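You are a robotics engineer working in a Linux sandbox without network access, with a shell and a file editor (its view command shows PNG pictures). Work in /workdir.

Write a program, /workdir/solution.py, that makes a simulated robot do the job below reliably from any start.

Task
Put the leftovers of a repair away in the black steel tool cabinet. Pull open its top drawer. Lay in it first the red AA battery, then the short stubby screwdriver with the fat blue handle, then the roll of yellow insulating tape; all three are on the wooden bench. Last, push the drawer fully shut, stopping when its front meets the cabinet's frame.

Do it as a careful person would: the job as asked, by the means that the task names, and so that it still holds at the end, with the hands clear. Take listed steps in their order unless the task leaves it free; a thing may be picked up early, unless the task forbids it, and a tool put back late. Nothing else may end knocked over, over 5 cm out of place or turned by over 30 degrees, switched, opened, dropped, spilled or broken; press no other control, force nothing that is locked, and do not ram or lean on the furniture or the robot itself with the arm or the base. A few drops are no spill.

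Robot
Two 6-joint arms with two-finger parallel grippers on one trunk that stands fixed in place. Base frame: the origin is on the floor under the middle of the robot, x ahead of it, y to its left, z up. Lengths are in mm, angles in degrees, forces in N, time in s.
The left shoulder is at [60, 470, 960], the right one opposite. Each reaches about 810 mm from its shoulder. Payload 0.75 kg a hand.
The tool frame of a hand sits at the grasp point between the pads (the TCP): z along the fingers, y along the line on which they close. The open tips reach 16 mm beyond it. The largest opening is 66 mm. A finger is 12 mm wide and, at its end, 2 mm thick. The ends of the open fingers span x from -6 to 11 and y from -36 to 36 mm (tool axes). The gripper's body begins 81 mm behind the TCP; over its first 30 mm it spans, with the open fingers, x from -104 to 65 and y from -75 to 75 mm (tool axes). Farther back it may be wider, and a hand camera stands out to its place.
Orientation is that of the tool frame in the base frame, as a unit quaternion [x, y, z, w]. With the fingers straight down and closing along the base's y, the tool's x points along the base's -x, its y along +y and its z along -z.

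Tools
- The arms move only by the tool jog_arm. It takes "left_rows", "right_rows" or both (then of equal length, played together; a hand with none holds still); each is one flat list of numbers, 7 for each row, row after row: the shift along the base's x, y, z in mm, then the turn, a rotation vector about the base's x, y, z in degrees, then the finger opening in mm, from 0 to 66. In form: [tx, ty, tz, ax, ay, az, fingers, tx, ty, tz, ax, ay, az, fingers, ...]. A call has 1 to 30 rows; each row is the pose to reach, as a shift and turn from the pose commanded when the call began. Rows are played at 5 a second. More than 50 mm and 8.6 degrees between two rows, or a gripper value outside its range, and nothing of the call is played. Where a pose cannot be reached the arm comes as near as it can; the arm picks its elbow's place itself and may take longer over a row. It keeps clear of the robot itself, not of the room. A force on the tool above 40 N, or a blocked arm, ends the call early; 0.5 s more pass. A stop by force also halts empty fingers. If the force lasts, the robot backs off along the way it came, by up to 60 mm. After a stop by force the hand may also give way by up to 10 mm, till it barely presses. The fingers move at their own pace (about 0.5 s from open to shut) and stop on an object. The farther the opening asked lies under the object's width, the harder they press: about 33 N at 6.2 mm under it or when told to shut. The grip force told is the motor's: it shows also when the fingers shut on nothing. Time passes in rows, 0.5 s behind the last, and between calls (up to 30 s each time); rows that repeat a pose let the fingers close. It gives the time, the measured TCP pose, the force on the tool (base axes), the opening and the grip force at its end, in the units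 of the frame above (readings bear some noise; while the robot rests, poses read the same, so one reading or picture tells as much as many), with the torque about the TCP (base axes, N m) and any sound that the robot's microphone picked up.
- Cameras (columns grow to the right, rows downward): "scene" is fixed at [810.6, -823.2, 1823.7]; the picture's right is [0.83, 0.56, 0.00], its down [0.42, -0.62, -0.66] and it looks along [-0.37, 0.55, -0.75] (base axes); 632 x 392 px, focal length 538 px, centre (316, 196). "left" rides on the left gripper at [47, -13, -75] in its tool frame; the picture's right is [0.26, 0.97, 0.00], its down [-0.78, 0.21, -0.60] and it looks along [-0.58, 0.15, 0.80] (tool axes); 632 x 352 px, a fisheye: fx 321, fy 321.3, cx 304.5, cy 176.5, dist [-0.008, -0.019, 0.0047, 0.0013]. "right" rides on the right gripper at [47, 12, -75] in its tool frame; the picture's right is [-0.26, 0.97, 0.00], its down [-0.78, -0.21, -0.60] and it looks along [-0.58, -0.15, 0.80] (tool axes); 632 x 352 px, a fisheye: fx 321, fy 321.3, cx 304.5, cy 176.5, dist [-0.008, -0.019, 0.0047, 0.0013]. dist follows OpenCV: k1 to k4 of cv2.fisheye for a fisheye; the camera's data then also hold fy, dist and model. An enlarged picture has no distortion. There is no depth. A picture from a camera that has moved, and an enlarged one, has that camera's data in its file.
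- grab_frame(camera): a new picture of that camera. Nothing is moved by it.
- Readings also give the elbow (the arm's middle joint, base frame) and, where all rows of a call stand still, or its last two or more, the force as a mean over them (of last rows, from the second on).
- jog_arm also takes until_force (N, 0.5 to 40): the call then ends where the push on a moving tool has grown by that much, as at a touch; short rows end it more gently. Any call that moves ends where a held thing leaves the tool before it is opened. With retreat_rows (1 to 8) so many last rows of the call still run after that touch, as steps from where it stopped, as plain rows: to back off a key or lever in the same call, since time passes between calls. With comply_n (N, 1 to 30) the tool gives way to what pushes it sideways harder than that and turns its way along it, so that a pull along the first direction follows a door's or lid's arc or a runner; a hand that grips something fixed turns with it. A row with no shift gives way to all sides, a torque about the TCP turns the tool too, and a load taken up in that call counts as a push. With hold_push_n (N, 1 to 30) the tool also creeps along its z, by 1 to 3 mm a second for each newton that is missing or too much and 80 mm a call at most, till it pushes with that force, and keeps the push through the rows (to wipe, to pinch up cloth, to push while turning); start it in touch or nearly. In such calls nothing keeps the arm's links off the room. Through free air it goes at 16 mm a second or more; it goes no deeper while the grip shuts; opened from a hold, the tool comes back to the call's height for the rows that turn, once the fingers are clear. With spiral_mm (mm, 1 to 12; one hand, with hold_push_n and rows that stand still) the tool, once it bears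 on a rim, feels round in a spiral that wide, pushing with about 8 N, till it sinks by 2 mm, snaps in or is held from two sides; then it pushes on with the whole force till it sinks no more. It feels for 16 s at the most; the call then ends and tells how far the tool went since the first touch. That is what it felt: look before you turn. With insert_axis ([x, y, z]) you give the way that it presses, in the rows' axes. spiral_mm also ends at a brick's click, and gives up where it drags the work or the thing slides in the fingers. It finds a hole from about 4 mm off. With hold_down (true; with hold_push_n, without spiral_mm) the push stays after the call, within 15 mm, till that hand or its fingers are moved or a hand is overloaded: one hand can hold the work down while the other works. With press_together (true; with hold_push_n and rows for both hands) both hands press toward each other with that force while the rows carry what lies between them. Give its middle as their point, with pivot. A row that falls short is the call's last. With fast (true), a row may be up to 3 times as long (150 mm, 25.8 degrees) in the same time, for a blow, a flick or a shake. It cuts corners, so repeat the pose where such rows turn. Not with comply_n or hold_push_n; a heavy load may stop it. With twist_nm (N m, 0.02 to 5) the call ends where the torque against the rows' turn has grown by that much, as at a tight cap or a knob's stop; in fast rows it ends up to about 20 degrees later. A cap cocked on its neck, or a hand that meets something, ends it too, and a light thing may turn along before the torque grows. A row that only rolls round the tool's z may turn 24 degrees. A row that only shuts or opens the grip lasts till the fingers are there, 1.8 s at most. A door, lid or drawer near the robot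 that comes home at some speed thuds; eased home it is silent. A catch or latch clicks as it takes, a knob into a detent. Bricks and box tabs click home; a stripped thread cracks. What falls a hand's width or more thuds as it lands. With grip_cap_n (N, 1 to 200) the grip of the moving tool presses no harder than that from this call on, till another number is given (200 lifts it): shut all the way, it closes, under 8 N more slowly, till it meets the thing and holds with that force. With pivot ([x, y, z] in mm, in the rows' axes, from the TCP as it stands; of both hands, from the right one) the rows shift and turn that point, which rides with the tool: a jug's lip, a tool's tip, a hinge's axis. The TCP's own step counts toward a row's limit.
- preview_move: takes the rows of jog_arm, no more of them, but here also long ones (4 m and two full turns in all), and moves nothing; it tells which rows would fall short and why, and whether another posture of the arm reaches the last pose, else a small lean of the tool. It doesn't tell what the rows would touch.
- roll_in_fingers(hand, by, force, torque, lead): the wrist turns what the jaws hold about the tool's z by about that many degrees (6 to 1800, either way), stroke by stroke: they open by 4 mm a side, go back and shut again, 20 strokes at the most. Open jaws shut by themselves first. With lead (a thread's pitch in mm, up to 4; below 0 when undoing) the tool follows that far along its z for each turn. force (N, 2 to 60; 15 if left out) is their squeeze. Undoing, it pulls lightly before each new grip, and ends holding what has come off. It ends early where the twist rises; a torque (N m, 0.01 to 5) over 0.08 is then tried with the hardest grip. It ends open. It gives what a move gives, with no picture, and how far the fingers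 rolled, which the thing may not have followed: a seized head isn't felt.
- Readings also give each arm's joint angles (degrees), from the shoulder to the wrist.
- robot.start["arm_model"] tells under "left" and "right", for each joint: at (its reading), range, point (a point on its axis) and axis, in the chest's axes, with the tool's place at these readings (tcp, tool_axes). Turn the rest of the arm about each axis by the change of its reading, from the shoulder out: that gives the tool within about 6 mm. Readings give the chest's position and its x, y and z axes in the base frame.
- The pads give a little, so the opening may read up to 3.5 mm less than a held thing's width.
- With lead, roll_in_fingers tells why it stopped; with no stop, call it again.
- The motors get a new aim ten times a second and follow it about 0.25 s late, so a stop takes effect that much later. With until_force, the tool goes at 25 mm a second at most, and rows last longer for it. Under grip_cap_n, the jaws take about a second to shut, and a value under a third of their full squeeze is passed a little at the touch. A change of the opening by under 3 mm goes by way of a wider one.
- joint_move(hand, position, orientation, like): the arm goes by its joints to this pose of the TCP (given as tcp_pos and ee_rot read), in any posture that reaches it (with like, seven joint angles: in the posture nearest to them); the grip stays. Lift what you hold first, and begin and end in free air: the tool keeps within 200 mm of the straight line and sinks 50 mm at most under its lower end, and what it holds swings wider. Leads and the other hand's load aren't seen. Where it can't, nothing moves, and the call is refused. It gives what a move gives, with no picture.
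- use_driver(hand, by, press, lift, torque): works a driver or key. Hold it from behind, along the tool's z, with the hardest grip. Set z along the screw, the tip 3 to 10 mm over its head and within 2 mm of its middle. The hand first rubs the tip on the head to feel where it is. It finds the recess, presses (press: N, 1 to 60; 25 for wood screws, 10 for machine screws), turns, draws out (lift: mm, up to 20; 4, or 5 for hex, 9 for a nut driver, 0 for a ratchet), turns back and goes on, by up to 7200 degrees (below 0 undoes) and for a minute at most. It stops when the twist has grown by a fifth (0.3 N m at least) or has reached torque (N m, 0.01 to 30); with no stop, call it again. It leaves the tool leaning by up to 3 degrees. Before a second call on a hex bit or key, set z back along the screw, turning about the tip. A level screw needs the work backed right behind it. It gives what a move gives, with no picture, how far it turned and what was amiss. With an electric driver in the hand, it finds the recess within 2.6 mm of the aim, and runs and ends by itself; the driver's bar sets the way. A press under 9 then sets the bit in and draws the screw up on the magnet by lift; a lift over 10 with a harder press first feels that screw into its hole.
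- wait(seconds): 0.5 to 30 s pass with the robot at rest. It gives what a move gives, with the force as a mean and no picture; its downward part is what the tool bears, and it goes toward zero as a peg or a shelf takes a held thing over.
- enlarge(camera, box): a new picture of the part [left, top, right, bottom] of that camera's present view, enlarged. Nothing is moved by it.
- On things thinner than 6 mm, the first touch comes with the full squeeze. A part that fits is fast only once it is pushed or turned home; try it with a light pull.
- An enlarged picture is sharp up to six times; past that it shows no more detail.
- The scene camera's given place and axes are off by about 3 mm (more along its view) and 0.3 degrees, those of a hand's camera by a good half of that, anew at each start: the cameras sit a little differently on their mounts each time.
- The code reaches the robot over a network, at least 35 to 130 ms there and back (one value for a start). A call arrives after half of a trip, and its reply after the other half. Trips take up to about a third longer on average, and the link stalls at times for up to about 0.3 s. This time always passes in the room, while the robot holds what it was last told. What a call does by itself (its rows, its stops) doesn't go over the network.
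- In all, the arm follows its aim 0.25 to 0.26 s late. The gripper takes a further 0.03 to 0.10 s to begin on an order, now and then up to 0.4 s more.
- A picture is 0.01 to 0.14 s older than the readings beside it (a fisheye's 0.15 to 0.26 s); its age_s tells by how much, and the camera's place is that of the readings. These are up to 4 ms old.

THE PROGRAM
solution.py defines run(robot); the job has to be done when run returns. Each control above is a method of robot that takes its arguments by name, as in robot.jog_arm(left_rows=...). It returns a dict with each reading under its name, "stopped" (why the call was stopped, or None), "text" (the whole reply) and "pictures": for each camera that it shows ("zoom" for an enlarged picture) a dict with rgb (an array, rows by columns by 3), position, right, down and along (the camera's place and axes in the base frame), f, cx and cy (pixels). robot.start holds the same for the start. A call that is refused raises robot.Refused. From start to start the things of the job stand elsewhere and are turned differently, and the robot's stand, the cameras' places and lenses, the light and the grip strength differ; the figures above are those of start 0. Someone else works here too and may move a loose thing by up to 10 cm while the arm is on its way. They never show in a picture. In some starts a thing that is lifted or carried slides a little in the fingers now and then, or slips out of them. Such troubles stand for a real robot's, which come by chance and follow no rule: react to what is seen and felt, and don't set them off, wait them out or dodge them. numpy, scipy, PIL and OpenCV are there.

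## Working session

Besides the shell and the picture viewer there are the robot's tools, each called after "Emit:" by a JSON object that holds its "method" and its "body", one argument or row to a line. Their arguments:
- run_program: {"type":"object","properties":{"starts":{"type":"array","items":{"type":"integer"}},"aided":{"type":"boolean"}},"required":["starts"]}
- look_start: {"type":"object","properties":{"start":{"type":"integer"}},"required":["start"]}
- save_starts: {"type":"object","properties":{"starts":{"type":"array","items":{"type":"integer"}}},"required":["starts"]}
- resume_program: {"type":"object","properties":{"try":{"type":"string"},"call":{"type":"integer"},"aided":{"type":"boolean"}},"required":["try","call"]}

Start 0 reads:
time_s: 0.0
left_tcp_pos: [335.6, 111.7, 1033.8]
left_ee_rot: [0.001, 1.0, 0.004, -0.004]
left_wrist_force: [0.7, -0.3, 0.0]
left_wrist_torque: [0.03, 0.05, 0.01]
left_finger_gap: 66.1
left_grip_force: 0.0
left_joint angles: [52.4, 19.1, 0.0, 69.0, 0.1, 92.5, 52.3]
left_elbow: [154.1, 348.7, 1223.5]
right_tcp_pos: [308.2, -734.9, 1021.3]
right_ee_rot: [0.0, 1.0, 0.012, -0.014]
right_wrist_force: [-0.3, -0.2, -0.4]
right_wrist_torque: [0.02, 0.0, -0.01]
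right_finger_gap: 66.2
right_grip_force: 0.2
right_joint angles: [-46.7, 2.5, 0.0, 94.4, -0.2, 85.2, -46.8]
right_elbow: [107.0, -521.8, 1256.7]
chest position: [0.1, -0.1, 959.9]
chest axes: [[1.0, 0.0, 0.0], [0.0, 1.0, 0.0], [0.0, 0.0, 1.0]]
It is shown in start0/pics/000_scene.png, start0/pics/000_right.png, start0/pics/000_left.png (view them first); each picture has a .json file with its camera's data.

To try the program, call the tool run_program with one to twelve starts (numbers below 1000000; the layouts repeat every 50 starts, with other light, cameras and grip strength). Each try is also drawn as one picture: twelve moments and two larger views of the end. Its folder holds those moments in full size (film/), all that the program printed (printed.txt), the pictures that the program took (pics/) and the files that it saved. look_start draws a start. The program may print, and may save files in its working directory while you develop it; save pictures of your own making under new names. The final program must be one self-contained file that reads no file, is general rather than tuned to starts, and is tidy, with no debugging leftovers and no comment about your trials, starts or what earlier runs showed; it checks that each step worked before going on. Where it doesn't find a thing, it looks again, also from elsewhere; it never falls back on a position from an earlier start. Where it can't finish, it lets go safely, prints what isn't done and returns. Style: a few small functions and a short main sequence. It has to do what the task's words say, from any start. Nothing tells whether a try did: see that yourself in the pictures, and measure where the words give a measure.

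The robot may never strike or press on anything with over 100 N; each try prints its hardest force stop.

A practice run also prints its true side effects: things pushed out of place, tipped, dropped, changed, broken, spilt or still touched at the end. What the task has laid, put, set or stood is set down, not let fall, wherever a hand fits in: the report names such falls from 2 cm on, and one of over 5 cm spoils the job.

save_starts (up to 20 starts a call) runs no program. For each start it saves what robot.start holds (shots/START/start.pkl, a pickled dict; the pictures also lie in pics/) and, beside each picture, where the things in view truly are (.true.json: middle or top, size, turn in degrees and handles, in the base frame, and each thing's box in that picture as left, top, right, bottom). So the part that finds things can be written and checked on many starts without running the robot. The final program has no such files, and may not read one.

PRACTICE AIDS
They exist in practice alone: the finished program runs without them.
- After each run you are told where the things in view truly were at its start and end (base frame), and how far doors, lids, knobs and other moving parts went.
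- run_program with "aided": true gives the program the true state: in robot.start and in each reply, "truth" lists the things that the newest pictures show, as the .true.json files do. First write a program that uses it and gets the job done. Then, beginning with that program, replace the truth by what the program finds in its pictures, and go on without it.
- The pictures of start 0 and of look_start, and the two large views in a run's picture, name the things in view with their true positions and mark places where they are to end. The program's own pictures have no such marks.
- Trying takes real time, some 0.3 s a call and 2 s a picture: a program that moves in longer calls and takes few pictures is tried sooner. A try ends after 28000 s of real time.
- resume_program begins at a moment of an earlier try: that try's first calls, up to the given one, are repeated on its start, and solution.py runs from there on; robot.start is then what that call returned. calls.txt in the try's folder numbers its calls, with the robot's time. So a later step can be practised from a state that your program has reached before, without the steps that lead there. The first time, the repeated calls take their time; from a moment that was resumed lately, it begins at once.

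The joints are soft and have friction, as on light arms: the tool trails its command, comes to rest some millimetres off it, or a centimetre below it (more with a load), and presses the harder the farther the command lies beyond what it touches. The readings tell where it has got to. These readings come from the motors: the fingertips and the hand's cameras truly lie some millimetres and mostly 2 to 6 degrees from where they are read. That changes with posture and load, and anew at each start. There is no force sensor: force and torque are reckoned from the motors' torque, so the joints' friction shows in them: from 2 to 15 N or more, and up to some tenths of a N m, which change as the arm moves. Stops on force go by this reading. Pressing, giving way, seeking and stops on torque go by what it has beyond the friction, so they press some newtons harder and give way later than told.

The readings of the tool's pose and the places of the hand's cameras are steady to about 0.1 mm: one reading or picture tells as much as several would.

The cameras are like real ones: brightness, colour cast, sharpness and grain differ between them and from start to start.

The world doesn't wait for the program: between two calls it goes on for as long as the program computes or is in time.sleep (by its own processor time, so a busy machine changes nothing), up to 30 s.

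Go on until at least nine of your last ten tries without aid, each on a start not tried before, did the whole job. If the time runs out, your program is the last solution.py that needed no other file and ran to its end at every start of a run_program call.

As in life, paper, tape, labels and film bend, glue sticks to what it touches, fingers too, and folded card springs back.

```bash
cd /workdir; ls -laR . | head -50; cat start0/pics/*.json; nproc; free -g; python3 -c "import cv2,scipy,numpy;print(cv2.__version__,scipy.__version__,numpy.__version__)"; pip list 2>/dev/null
```

```text
.:
total 16
drwxr-xr-x  4 agent agent 4096 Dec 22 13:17 .
drwxr-xr-x 22 root  root  4096 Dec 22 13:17 ..
drwxr-xr-x  2 agent agent 4096 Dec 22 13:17 pics
drwxr-xr-x  3 agent agent 4096 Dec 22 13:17 start0

./pics:
total 8
drwxr-xr-x 2 agent agent 4096 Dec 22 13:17 .
drwxr-xr-x 4 agent agent 4096 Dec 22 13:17 ..

./start0:
total 12
drwxr-xr-x 3 agent agent 4096 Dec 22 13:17 .
drwxr-xr-x 4 agent agent 4096 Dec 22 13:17 ..
drwxr-xr-x 2 agent agent 4096 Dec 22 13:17 pics

./start0/pics:
total 920
drwxr-xr-x 2 agent agent   4096 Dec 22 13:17 .
drwxr-xr-x 3 agent agent   4096 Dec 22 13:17 ..
-rw-r--r-- 1 agent agent    267 Jan  1  1970 000_left.json
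-rw-r--r-- 1 agent agent 285538 Jan  1  1970 000_left.png
-rw-r--r-- 1 agent agent    273 Jan  1  1970 000_right.json
-rw-r--r-- 1 agent agent 247909 Jan  1  1970 000_right.png
-rw-r--r-- 1 agent agent    193 Jan  1  1970 000_scene.json
-rw-r--r-- 1 agent agent 381052 Jan  1  1970 000_scene.png
{"position": [290.2, 98.5, 1110.6], "right": [-0.2536, 0.9673, 0.0101], "down": [0.7808, 0.1985, 0.5925], "along": [0.571, 0.1582, -0.8055], "f": 321.0, "cx": 304.5, "cy": 176.5, "fy": 321.3, "dist": [-0.008, -0.019, 0.0047, 0.0013], "model": "fisheye", "age_s": 0.2}{"position": [264.1, -723.7, 1097.8], "right": [0.2571, 0.9663, 0.0166], "down": [0.7917, -0.2205, 0.5697], "along": [0.5541, -0.1333, -0.8217], "f": 321.0, "cx": 304.5, "cy": 176.5, "fy": 321.3, "dist": [-0.008, -0.019, 0.0047, 0.0013], "model": "fisheye", "age_s": 0.184}{"position": [810.6, -823.2, 1823.7], "right": [0.8273, 0.5618, 0.0], "down": [0.4211, -0.62, -0.662], "along": [-0.3719, 0.5477, -0.7495], "f": 538.5, "cx": 316.0, "cy": 196.0, "age_s": 0.089}2
               total        used        free      shared  buff/cache   available
Mem:               3           0           3           0           0           3
Swap:              0           0           0
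4.12.0 1.16.1 2.3.5
```

View /workdir/start0/pics/000_scene.png

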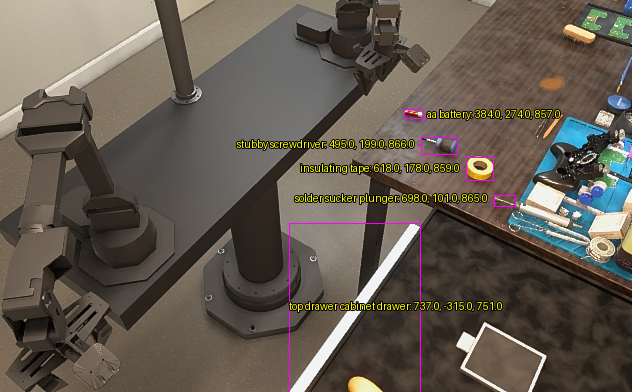

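View /workdir/start0/pics/000_right.png

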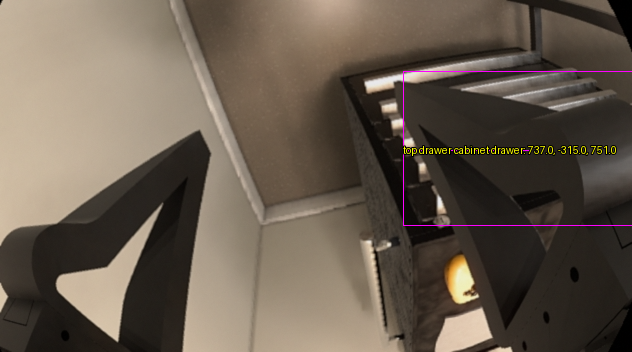

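View /workdir/start0/pics/000_left.png

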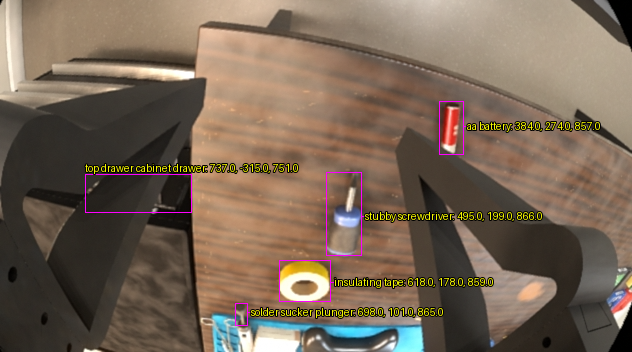

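Emit:
{"method": "save_starts", "body": {
  "starts": [0,1,2,3,4,5,6,7,8,9,10,11,12,13,14,15,16,17,18,19]
}}

```text
shots/0: start.pkl, pics/000_scene.true.json, pics/000_right.true.json, pics/000_left.true.json
shots/1: start.pkl, pics/000_scene.true.json, pics/000_right.true.json, pics/000_left.true.json
shots/2: start.pkl, pics/000_scene.true.json, pics/000_right.true.json, pics/000_left.true.json
shots/3: start.pkl, pics/000_scene.true.json, pics/000_right.true.json, pics/000_left.true.json
shots/4: start.pkl, pics/000_scene.true.json, pics/000_right.true.json, pics/000_left.true.json
shots/5: start.pkl, pics/000_scene.true.json, pics/000_right.true.json, pics/000_left.true.json
shots/6: start.pkl, pics/000_scene.true.json, pics/000_right.true.json, pics/000_left.true.json
shots/7: start.pkl, pics/000_scene.true.json, pics/000_right.true.json, pics/000_left.true.json
shots/8: start.pkl, pics/000_scene.true.json, pics/000_right.true.json, pics/000_left.true.json
shots/9: start.pkl, pics/000_scene.true.json, pics/000_right.true.json, pics/000_left.true.json
shots/10: start.pkl, pics/000_scene.true.json, pics/000_right.true.json, pics/000_left.true.json
shots/11: start.pkl, pics/000_scene.true.json, pics/000_right.true.json, pics/000_left.true.json
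shots/12: start.pkl, pics/000_scene.true.json, pics/000_right.true.json, pics/000_left.true.json
shots/13: start.pkl, pics/000_scene.true.json, pics/000_right.true.json, pics/000_left.true.json
shots/14: start.pkl, pics/000_scene.true.json, pics/000_right.true.json, pics/000_left.true.json
shots/15: start.pkl, pics/000_scene.true.json, pics/000_right.true.json, pics/000_left.true.json
shots/16: start.pkl, pics/000_scene.true.json, pics/000_right.true.json, pics/000_left.true.json
shots/17: start.pkl, pics/000_scene.true.json, pics/000_right.true.json, pics/000_left.true.json
shots/18: start.pkl, pics/000_scene.true.json, pics/000_right.true.json, pics/000_left.true.json
shots/19: start.pkl, pics/000_scene.true.json, pics/000_right.true.json, pics/000_left.true.json
```

Emit:
{"method": "look_start", "body": {
  "start": 1
}}

```text
time_s: 0.0
left_tcp_pos: [360.6, 210.9, 1034.2]
left_ee_rot: [0.0, 1.0, 0.004, -0.005]
left_wrist_force: [0.8, 0.0, 0.5]
left_wrist_torque: [-0.01, -0.07, 0.0]
left_finger_gap: 66.0
left_grip_force: 0.2
left_joint angles: [40.7, 7.8, 0.0, 85.1, 0.1, 87.8, 40.6]
left_elbow: [132.8, 404.1, 1246.6]
right_tcp_pos: [347.6, -692.2, 1021.7]
right_ee_rot: [0.001, 1.0, 0.012, -0.015]
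right_wrist_force: [1.1, -1.3, 1.1]
right_wrist_torque: [0.1, 0.09, 0.01]
right_finger_gap: 65.9
right_grip_force: 0.1
right_joint angles: [-37.7, 2.6, 0.0, 94.2, 0.0, 85.4, -37.6]
right_elbow: [119.8, -515.1, 1257.2]
chest position: [-0.1, 0.0, 960.0]
chest axes: [[1.0, 0.0, 0.0], [0.0, 1.0, 0.0], [0.0, 0.0, 1.0]]
pictures: runs/002_start1/pics/000_scene.png, runs/002_start1/pics/000_right.png, runs/002_start1/pics/000_left.png
```

```bash
cd /workdir; cat shots/0/pics/*.true.json; echo; python3 -c "
import pickle,pprint
d=pickle.load(open('shots/0/start.pkl','rb'))
for k,v in d.items():
    if k=='pictures':
        for c,p in v.items():
            print(c,{a:(b if a!='rgb' else b.shape) for a,b in p.items()})
    else: print(k, repr(v))
"
```

```text
{"time_s": 0.0, "things": [{"name": "top drawer cabinet drawer", "centre": [737.0, -315.0, 751.0], "handles": [[544.0, -315.0, 782.0]], "moves": "slides", "axis": [-1.0, 0.0, 0.0], "now": 0.0, "shut_open": [0.0, 435.0], "box": [85, 174, 191, 212]}, {"name": "aa battery", "centre": [384.0, 274.0, 857.0], "size": [50.0, 14.0, 15.0], "yaw": -163.0, "tilt": 0, "foot_top_z": [850.0, 864.0], "box": [439, 101, 463, 154]}, {"name": "stubby screwdriver", "centre": [495.0, 199.0, 866.0], "size": [95.0, 36.0, 33.0], "yaw": -174.0, "tilt": 0, "foot_top_z": [850.0, 883.0], "handles": [[521.0, 202.0, 866.0]], "box": [326, 172, 361, 255]}, {"name": "insulating tape", "centre": [618.0, 178.0, 859.0], "size": [62.0, 62.0, 19.0], "yaw": 140.0, "tilt": 0, "foot_top_z": [850.0, 869.0], "box": [279, 260, 330, 301]}, {"name": "solder sucker plunger", "centre": [698.0, 101.0, 865.0], "handles": [[687.0, 100.0, 865.0]], "moves": "slides", "axis": [0.99, 0.14, 0.0], "now": -0.0, "shut_open": [0.0, 36.0], "box": [235, 303, 247, 325]}]}{"time_s":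 0.0, "things": [{"name": "top drawer cabinet drawer", "centre": [737.0, -315.0, 751.0], "handles": [[544.0, -315.0, 782.0]], "moves": "slides", "axis": [-1.0, 0.0, 0.0], "now": 0.0, "shut_open": [0.0, 435.0], "box": [403, 71, 658, 225]}, {"name": "aa battery", "centre": [384.0, 274.0, 857.0], "size": [50.0, 14.0, 15.0], "yaw": -163.0, "tilt": 0, "foot_top_z": [850.0, 864.0]}, {"name": "stubby screwdriver", "centre": [495.0, 199.0, 866.0], "size": [95.0, 36.0, 33.0], "yaw": -174.0, "tilt": 0, "foot_top_z": [850.0, 883.0], "handles": [[521.0, 202.0, 866.0]]}, {"name": "insulating tape", "centre": [618.0, 178.0, 859.0], "size": [62.0, 62.0, 19.0], "yaw": 140.0, "tilt": 0, "foot_top_z": [850.0, 869.0]}, {"name": "solder sucker plunger", "centre": [698.0, 101.0, 865.0], "handles": [[687.0, 100.0, 865.0]], "moves": "slides", "axis": [0.99, 0.14, 0.0], "now": -0.0, "shut_open": [0.0, 36.0]}]}{"time_s": 0.0, "things": [{"name": "top drawer cabinet drawer", "centre": [737.0, -315.0, 751.0], "handles": [[544.0, -315.0, 782.0]], "moves": "slides", "axis": [-1.0, 0.0, 0.0], "now": 0.0, "shut_open": [0.0, 435.0], "box": [289, 223, 420, 392]}, {"name": "aa battery", "centre": [384.0, 274.0, 857.0], "size": [50.0, 14.0, 15.0], "yaw": -163.0, "tilt": 0, "foot_top_z": [850.0, 864.0], "box": [404, 109, 423, 118]}, {"name": "stubby screwdriver", "centre": [495.0, 199.0, 866.0], "size": [95.0, 36.0, 33.0], "yaw": -174.0, "tilt": 0, "foot_top_z": [850.0, 883.0], "handles": [[521.0, 202.0, 866.0]], "box": [421, 137, 457, 154]}, {"name": "insulating tape", "centre": [618.0, 178.0, 859.0], "size": [62.0, 62.0, 19.0], "yaw": 140.0, "tilt": 0, "foot_top_z": [850.0, 869.0], "box": [466, 157, 493, 180]}, {"name": "solder sucker plunger", "centre": [698.0, 101.0, 865.0], "handles": [[687.0, 100.0,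 865.0]], "moves": "slides", "axis": [0.99, 0.14, 0.0], "now": -0.0, "shut_open": [0.0, 36.0], "box": [494, 195, 515, 206]}]}
stopped None
text 'time_s: 0.0\nleft_tcp_pos: [335.6, 111.7, 1033.8]\nleft_ee_rot: [0.001, 1.0, 0.004, -0.004]\nleft_wrist_force: [0.7, -0.3, 0.0]\nleft_wrist_torque: [0.03, 0.05, 0.01]\nleft_finger_gap: 66.1\nleft_grip_force: 0.0\nleft_joint angles: [52.4, 19.1, 0.0, 69.0, 0.1, 92.5, 52.3]\nleft_elbow: [154.1, 348.7, 1223.5]\nright_tcp_pos: [308.2, -734.9, 1021.3]\nright_ee_rot: [0.0, 1.0, 0.012, -0.014]\nright_wrist_force: [-0.3, -0.2, -0.4]\nright_wrist_torque: [0.02, 0.0, -0.01]\nright_finger_gap: 66.2\nright_grip_force: 0.2\nright_joint angles: [-46.7, 2.5, 0.0, 94.4, -0.2, 85.2, -46.8]\nright_elbow: [107.0, -521.8, 1256.7]\nchest position: [0.1, -0.1, 959.9]\nchest axes: [[1.0, 0.0, 0.0], [0.0, 1.0, 0.0], [0.0, 0.0, 1.0]]'
time_s 0.0
left_tcp_pos [335.6, 111.7, 1033.8]
left_ee_rot [0.001, 1.0, 0.004, -0.004]
left_wrist_force [0.7, -0.3, 0.0]
left_wrist_torque [0.03, 0.05, 0.01]
left_finger_gap 66.1
left_grip_force 0.0
left_joint angles [52.4, 19.1, 0.0, 69.0, 0.1, 92.5, 52.3]
left_elbow [154.1, 348.7, 1223.5]
right_tcp_pos [308.2, -734.9, 1021.3]
right_ee_rot [0.0, 1.0, 0.012, -0.014]
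right_wrist_force [-0.3, -0.2, -0.4]
right_wrist_torque [0.02, 0.0, -0.01]
right_finger_gap 66.2
right_grip_force 0.2
right_joint angles [-46.7, 2.5, 0.0, 94.4, -0.2, 85.2, -46.8]
right_elbow [107.0, -521.8, 1256.7]
chest position [0.1, -0.1, 959.9]
chest axes [[1.0, 0.0, 0.0], [0.0, 1.0, 0.0], [0.0, 0.0, 1.0]]
scene {'position': array([ 810.6, -823.2, 1823.7]), 'right': array([0.8273, 0.5618, 0.    ]), 'down': array([ 0.4211, -0.62  , -0.662 ]), 'along': array([-0.3719,  0.5477, -0.7495]), 'f': 538.5, 'cx': 316.0, 'cy': 196.0, 'age_s': 0.089, 'rgb': (392, 632, 3)}
right {'position': array([ 264.1, -723.7, 1097.8]), 'right': array([0.2571, 0.9663, 0.0166]), 'down': array([ 0.7917, -0.2205,  0.5697]), 'along': array([ 0.5541, -0.1333, -0.8217]), 'f': 321.0, 'cx': 304.5, 'cy': 176.5, 'fy': 321.3, 'dist': array([-0.008 , -0.019 ,  0.0047,  0.0013]), 'model': 'fisheye', 'age_s': 0.184, 'rgb': (352, 632, 3)}
left {'position': array([ 290.2,   98.5, 1110.6]), 'right': array([-0.2536,  0.9673,  0.0101]), 'down': array([0.7808, 0.1985, 0.5925]), 'along': array([ 0.571 ,  0.1582, -0.8055]), 'f': 321.0, 'cx': 304.5, 'cy': 176.5, 'fy': 321.3, 'dist': array([-0.008 , -0.019 ,  0.0047,  0.0013]), 'model': 'fisheye', 'age_s': 0.2, 'rgb': (352, 632, 3)}
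arm_model {'left': {'at': [52.38, 19.13, 0.0, 69.03, 0.08, 92.55, 52.25], 'range': [[-175.0, 175.0], [-104.0, 70.0], [0.0, 0.0], [2.0, 178.0], [-175.0, 175.0], [-105.0, 126.0], [-175.0, 175.0]], 'point': [[60.0, 470.0, -48.1], [60.0, 470.0, 0.0], [60.0, 470.0, 0.0], [154.4, 347.6, 263.9], [276.4, 189.2, 270.4], [337.4, 110.1, 273.6], [336.5, 111.0, 168.8]], 'axis': [[0.0, 0.0, -1.0], [0.7921, 0.6104, 0.0], [0.0, 0.0, 0.0], [0.7921, 0.6104, 0.0], [-0.6101, 0.7917, -0.0322], [0.7921, 0.6104, -0.0014], [0.0086, -0.0089, 0.9999]], 'slides': [False, False, False, False, False, False, False], 'tcp': [335.7, 111.9, 73.8], 'tool_axes': [[-1.0, 0.0014, 0.0079], [0.0015, 1.0, 0.0089], [-0.0078, 0.0089, -0.9999]]}, 'right': {'at': [-46.75, 2.54, 0.0, 94.4, -0.21, 85.22, -46.78], 'range': [[-175.0, 175.0], [-104.0, 70.0], [0.0, 0.0], [2.0, 178.0], [-175.0, 175.0], [-105.0, 126.0], [-175.0, 175.0]], 'point': [[60.0, -470.0, -48.0], [60.0, -470.0, 0.0], [60.0, -470.0, 0.0], [109.9, -523.0, 297.1], [245.9, -667.6, 272.9], [313.9, -739.9, 260.8], [310.9, -737.3, 156.2]], 'axis': [[0.0, 0.0, 1.0], [0.7283, 0.6852, 0.0], [0.0, 0.0, 0.0], [0.7283, 0.6852, 0.0], [0.6802, -0.723, -0.1208], [0.728, 0.6855, -0.0037], [-0.0285, 0.0249, -0.9993]], 'slides': [False, False, False, False, False, False, False], 'tcp': [308.3, -734.9, 61.2], 'tool_axes': [[-0.9996, -0.0005, 0.0277], [0.0002, 0.9997, 0.0249], [-0.0277, 0.0249, -0.9993]]}}
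```

```bash
cd /workdir; mkdir -p tmp; cat > mont.py <<'E'
import sys,cv2,numpy as np
def mont(files,out,cols=3,scale=1.0,labels=None):
    ims=[cv2.imread(f) if isinstance(f,str) else f for f in files]
    h=max(i.shape[0] for i in ims);w=max(i.shape[1] for i in ims)
    rows=(len(ims)+cols-1)//cols
    M=np.zeros((rows*h,cols*w,3),np.uint8)
    for k,i in enumerate(ims):
        r,c=divmod(k,cols);M[r*h:r*h+i.shape[0],c*w:c*w+i.shape[1]]=i
        t=labels[k] if labels else (files[k][-34:] if isinstance(files[k],str) else str(k))
        cv2.putText(M,str(t),(c*w+4,r*h+14),0,0.45,(0,255,0),1)
    if scale!=1: M=cv2.resize(M,None,fx=scale,fy=scale,interpolation=cv2.INTER_AREA if scale<1 else cv2.INTER_CUBIC)
    cv2.imwrite(out,M)
if __name__=='__main__':
    mont(sys.argv[4:],sys.argv[1],int(sys.argv[2]),float(sys.argv[3]))
E
python3 mont.py tmp/m.png 3 1 shots/{0,1,2,3,4,5,6,7,8,9,10,11}/pics/000_scene.png
```

```text
(no output)
```

View /workdir/tmp/m.png

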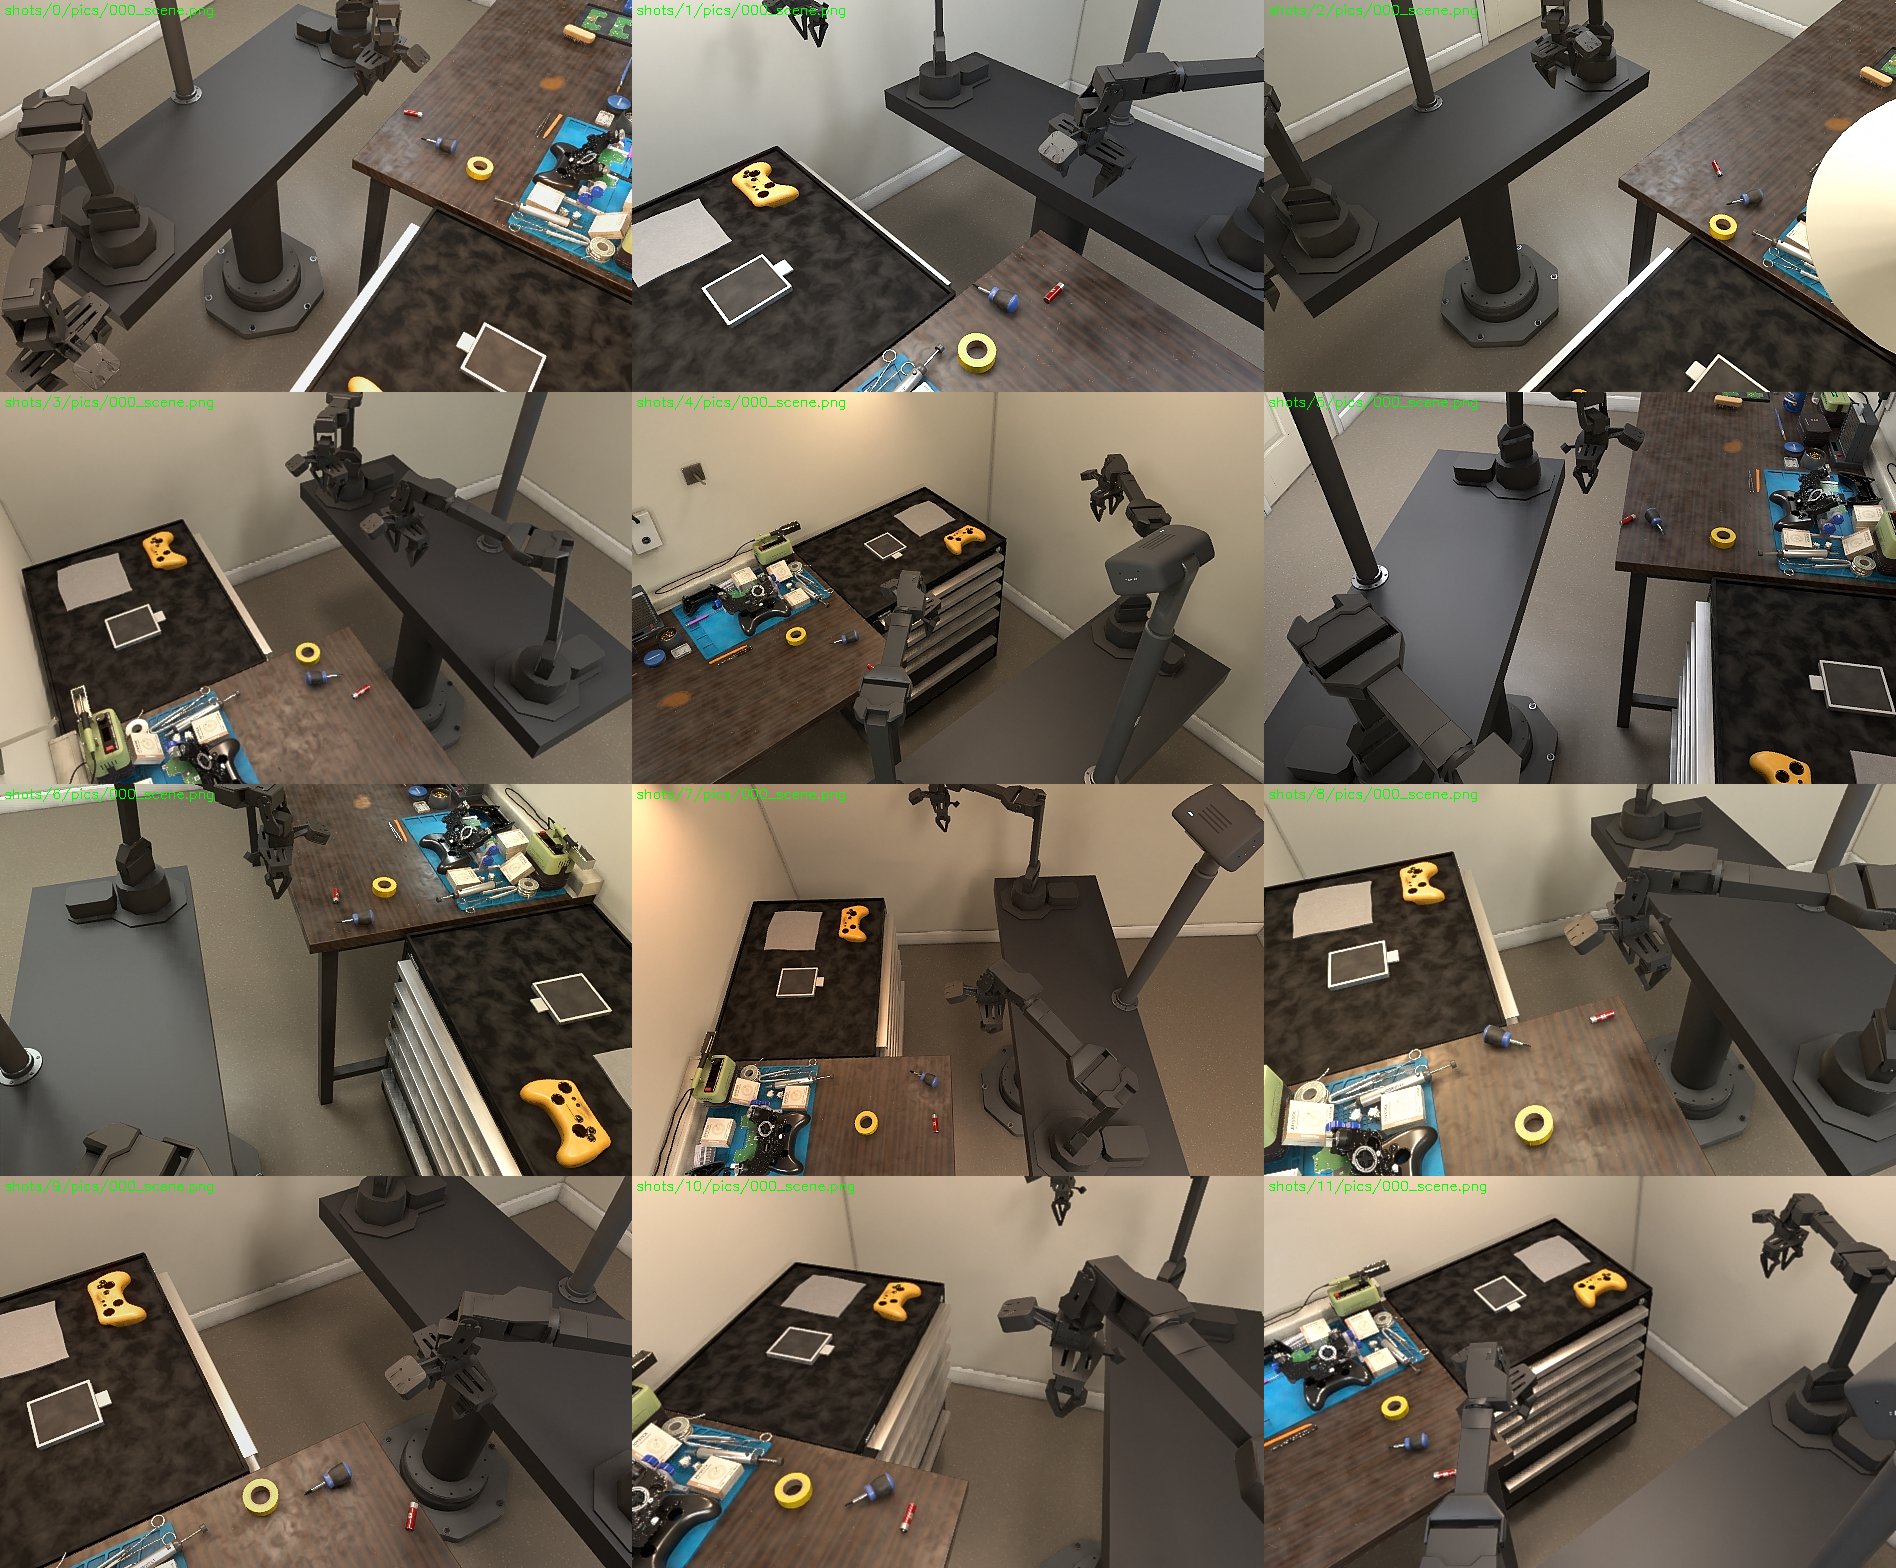

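```bash
cd /workdir; cat > tab.py <<'E'
import json,pickle,sys,glob,numpy as np
np.set_printoptions(suppress=True,precision=2,linewidth=200)
for s in sorted(int(p.split('/')[1]) for p in glob.glob('shots/*')):
    T={}
    for c in ['scene','left','right']:
        for t in json.load(open(f'shots/{s}/pics/000_{c}.true.json'))['things']: T[t['name']]=t
    d=pickle.load(open(f'shots/{s}/start.pkl','rb'))
    dr=T.get('top drawer cabinet drawer')
    o=f"{s} H{dr['handles'][0]} ax{dr['axis'][:2]} "
    for n in ['aa battery','stubby screwdriver','insulating tape']:
        t=T.get(n)
        o+=f"| {[int(x) for x in t['centre']]} {t['yaw']:.0f} {[int(x) for x in t['size']]}" if t else '| -'
    p=d['pictures']['scene']
    print(o, p['position'],p['f'], [k for k in T if k not in('top drawer cabinet drawer','aa battery','stubby screwdriver','insulating tape','solder sucker plunger')])
E
python3 tab.py; python3 mont.py tmp/m.png 3 1 shots/{0,1,2,3,4,5,6,7,8,9,10,11}/pics/000_left.png
```

```text
0 H[544.0, -315.0, 782.0] ax[-1.0, 0.0] | [384, 274, 857] -163 [50, 14, 15]| [495, 199, 866] -174 [95, 36, 33]| [618, 178, 859] 140 [62, 62, 19] [ 810.6 -823.2 1823.7] 538.5 []
1 H[544.0, -215.0, 782.0] ax[-1.0, 0.0] | [457, 260, 857] 2 [50, 14, 15]| [545, 188, 866] -80 [95, 36, 33]| [651, 246, 859] -131 [62, 62, 19] [ 985.   522.9 1572.7] 482.0 []
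2 H[644.0, -215.0, 782.0] ax[-1.0, 0.0] | [607, 331, 857] 141 [50, 14, 15]| [718, 277, 866] -122 [95, 36, 33]| [726, 169, 859] -58 [62, 62, 19] [1038.  -658.3 1824.3] 538.5 []
3 H[594.0, -265.0, 782.0] ax[-1.0, 0.0] | [473, 288, 857] -172 [50, 14, 15]| [531, 209, 866] 165 [95, 36, 33]| [533, 125, 859] -105 [62, 62, 19] [ 933.6  887.1 1983.7] 538.5 []
4 H[644.0, -215.0, 782.0] ax[-1.0, 0.0] | [462, 239, 857] 11 [50, 14, 15]| [623, 243, 866] 67 [95, 36, 33]| [738, 349, 859] -177 [62, 62, 19] [-475.3  751.5 2138.9] 538.5 []
5 H[594.0, -215.0, 782.0] ax[-1.0, 0.0] | [402, 295, 857] -133 [50, 14, 15]| [480, 287, 866] -59 [95, 36, 33]| [652, 254, 859] -45 [62, 62, 19] [ 445.3 -862.4 1760.4] 538.5 []
6 H[644.0, -165.0, 782.0] ax[-1.0, 0.0] | [542, 337, 857] 75 [50, 14, 15]| [561, 231, 866] 174 [95, 36, 33]| [675, 339, 859] 170 [62, 62, 19] [ 225.  -720.9 1744.5] 538.5 []
7 H[594.0, -165.0, 782.0] ax[-1.0, 0.0] | [436, 396, 857] 95 [50, 14, 15]| [470, 260, 866] -28 [95, 36, 33]| [629, 390, 859] -64 [62, 62, 19] [ 404.4  755.1 2108.7] 440.5 []
8 H[594.0, -215.0, 782.0] ax[-1.0, 0.0] | [444, 185, 857] -177 [50, 14, 15]| [635, 179, 866] 146 [95, 36, 33]| [633, 362, 859] 151 [62, 62, 19] [ 670.7  728.6 1604.9] 473.0 []
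9 H[644.0, -265.0, 782.0] ax[-1.0, 0.0] | [463, 293, 857] 47 [50, 14, 15]| [564, 171, 866] 2 [95, 36, 33]| [682, 142, 859] -145 [62, 62, 19] [ 765.6  516.5 1748. ] 529.8 []
10 H[644.0, -165.0, 782.0] ax[-1.0, 0.0] | [519, 293, 857] -90 [50, 14, 15]| [601, 268, 866] 46 [95, 36, 33]| [737, 297, 859] -98 [62, 62, 19] [ 347.3  663.9 1559.9] 444.3 []
11 H[644.0, -165.0, 782.0] ax[-1.0, 0.0] | [476, 346, 857] -117 [50, 14, 15]| [600, 376, 866] 62 [95, 36, 33]| [722, 351, 859] -133 [62, 62, 19] [-230.9  507.1 1931.4] 538.5 []
12 H[594.0, -265.0, 782.0] ax[-1.0, 0.0] | [468, 227, 857] 56 [50, 14, 15]| [588, 250, 866] 145 [95, 36, 33]| [715, 265, 859] 160 [62, 62, 19] [-990.2 1149.  2053.1] 538.5 []
13 H[644.0, -265.0, 782.0] ax[-1.0, 0.0] | [485, 348, 857] 119 [50, 14, 15]| [600, 236, 866] 39 [95, 36, 33]| [673, 129, 859] -102 [62, 62, 19] [1025.9 -902.2 1674.4] 538.5 []
14 H[544.0, -315.0, 782.0] ax[-1.0, 0.0] | [475, 94, 857] -36 [50, 14, 15]| [553, 208, 866] -146 [95, 36, 33]| [683, 168, 859] -9 [62, 62, 19] [ 957.7  317.2 1776.4] 414.9 []
15 H[594.0, -165.0, 782.0] ax[-1.0, 0.0] | [446, 241, 857] -63 [50, 14, 15]| [519, 281, 866] -125 [95, 36, 33]| [651, 255, 859] -146 [62, 62, 19] [ 322.5 -783.6 1759.8] 538.5 []
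16 H[544.0, -315.0, 782.0] ax[-1.0, 0.0] | [455, 285, 857] -116 [50, 14, 15]| [577, 182, 866] 74 [95, 36, 33]| [684, 208, 859] 18 [62, 62, 19] [ 994.9  637.4 2039.9] 538.5 []
17 H[644.0, -215.0, 782.0] ax[-1.0, 0.0] | [576, 310, 857] -28 [50, 14, 15]| [698, 232, 866] -18 [95, 36, 33]| [732, 320, 859] -172 [62, 62, 19] [ 996.3  494.9 1729.1] 413.2 []
18 H[644.0, -165.0, 782.0] ax[-1.0, 0.0] | [515, 368, 857] 91 [50, 14, 15]| [561, 263, 866] -149 [95, 36, 33]| [674, 402, 859] 180 [62, 62, 19] [ 397.3  638.4 1704.7] 345.2 []
19 H[694.0, -265.0, 782.0] ax[-1.0, 0.0] | [592, 108, 857] 42 [50, 14, 15]| [595, 231, 866] -106 [95, 36, 33]| [708, 258, 859] 152 [62, 62, 19] [ 923.2  706.7 1489.8] 463.1 []
```

View /workdir/tmp/m.png

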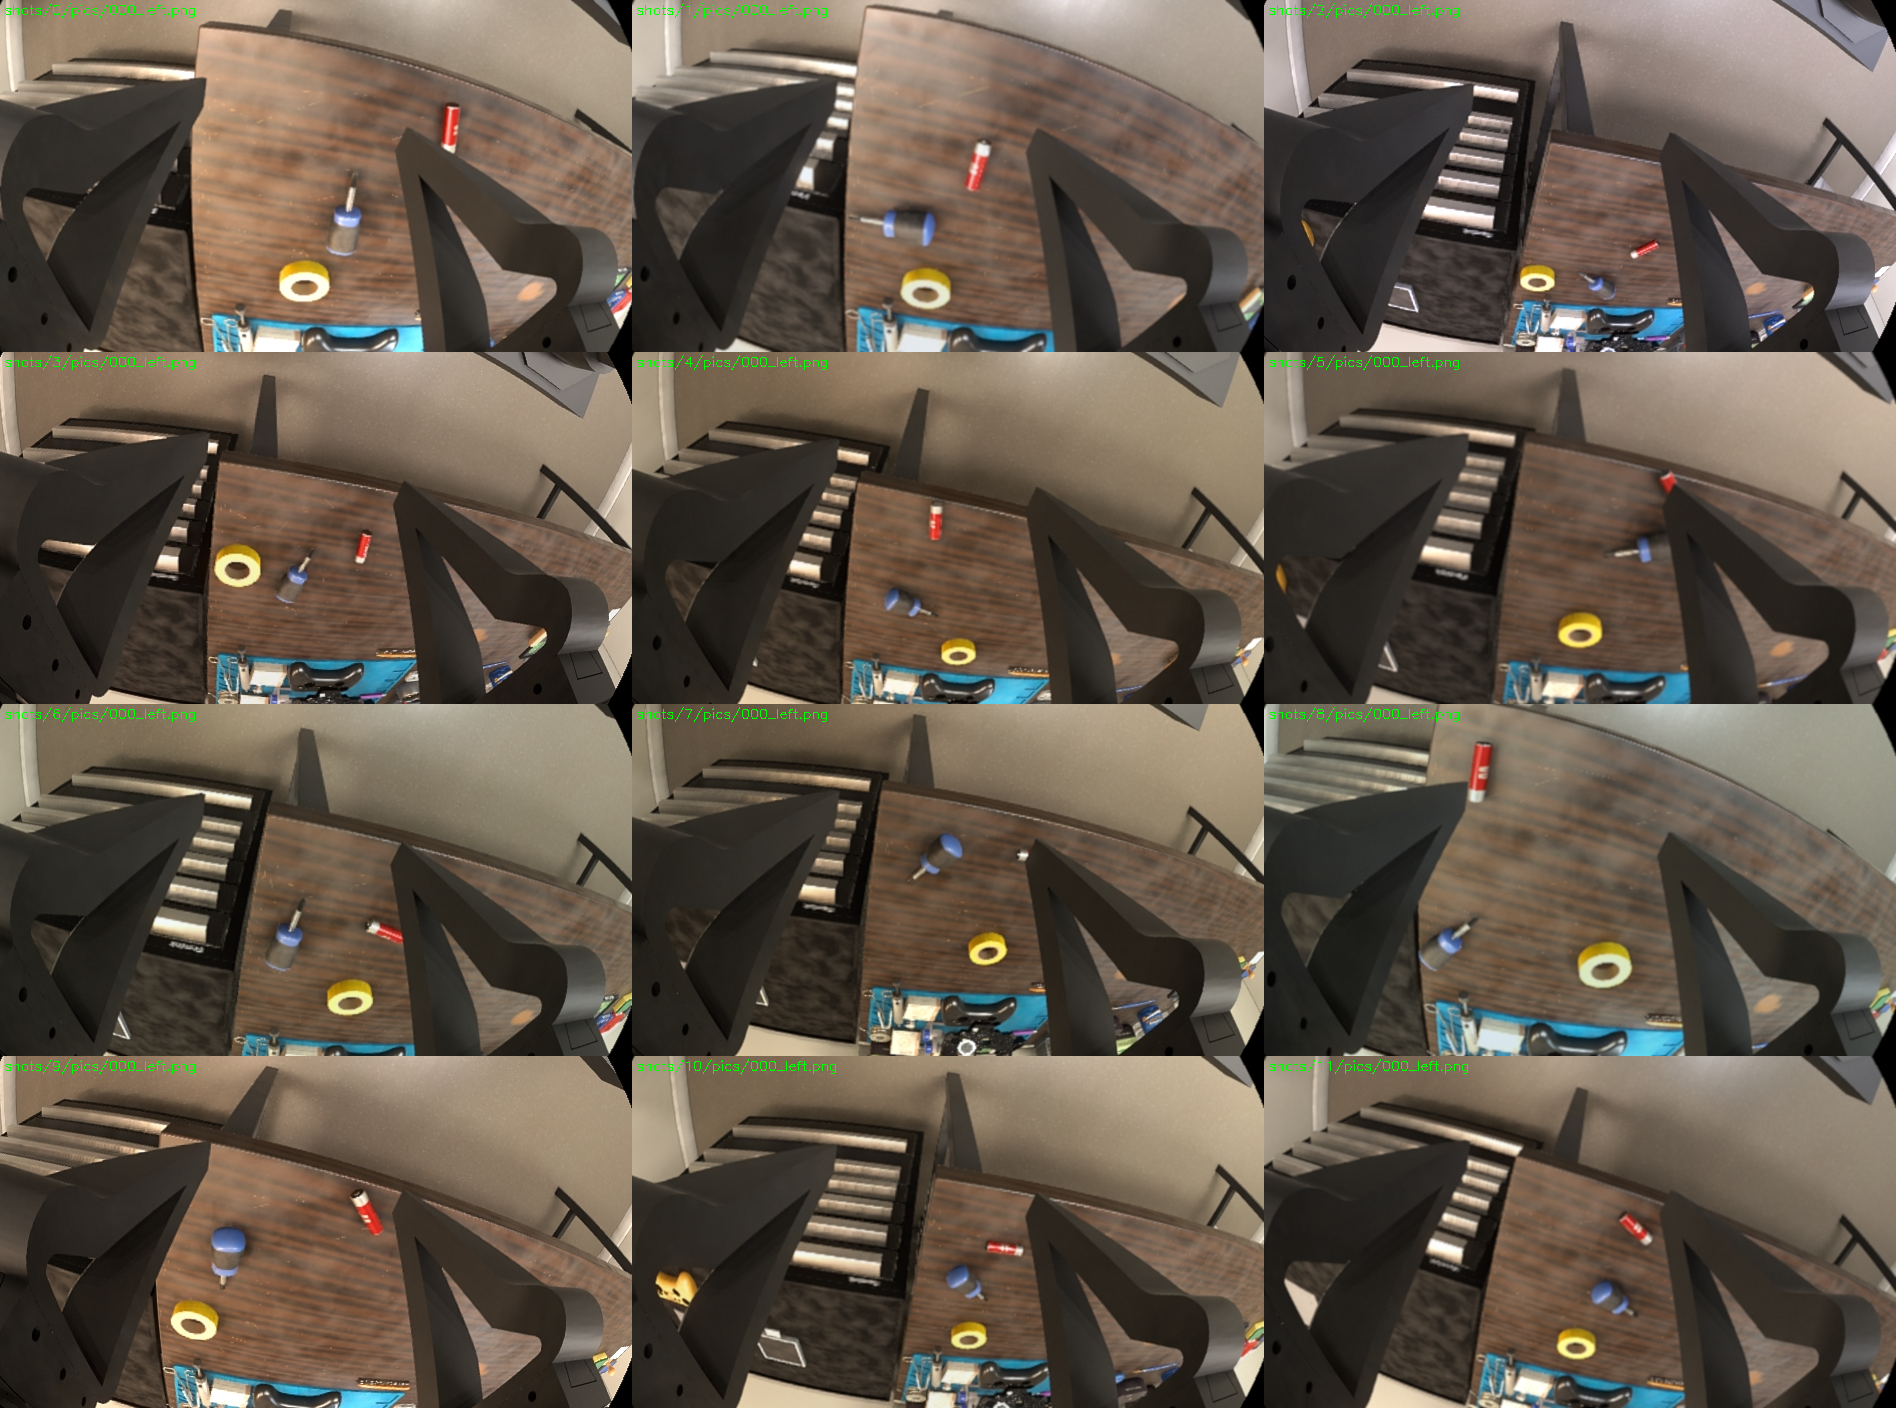

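```bash
cd /workdir; cat > solution.py <<'E'
import numpy as np
from scipy.spatial.transform import Rotation as Rot
def proj(p,X):
    d=np.asarray(X,float)-p['position']
    return np.array([p['cx']+p['f']*(d@p['right'])/(d@p['along']),p['cy']+p['f']*(d@p['down'])/(d@p['along'])])
def run(robot):
    s=robot.start
    print(s['truth'])
    T={t['name']:t for t in s['truth']}
    H=np.array(T['top drawer cabinet drawer']['handles'][0])
    p=s['pictures']['scene']
    for X in [H+[0,280,0],H+[0,-280,0],T['aa battery']['centre'],T['stubby screwdriver']['centre'],T['insulating tape']['centre']]:
        u,v=proj(p,X)
        try:
            r=robot.enlarge(camera='scene',box=[int(u-50),int(v-32),int(u+50),int(v+32)])
            print(r['text'],{k:(v if k!='rgb' else v.shape) for k,v in r['pictures']['zoom'].items()})
        except robot.Refused as e: print('ref',e)
    r=robot.jog_arm(right_rows=[0,10,0,0,0,0,66])
    print(r['text'],r.keys(),r['pictures'].keys())
    r=robot.grab_frame(camera='right')
    print(r['text'],r.keys())
    r=robot.preview_move(right_rows=[800,10,0,0,0,0,66])
    print(r['text'],r.keys())
    r=robot.wait(seconds=0.5)
    print(r['text'],r.keys())
    r=robot.enlarge(camera='left',box=[200,100,400,300])
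    print(r['text'],{k:(v if k!='rgb' else v.shape) for k,v in r['pictures']['zoom'].items()})
E
```

```text
(no output)
```

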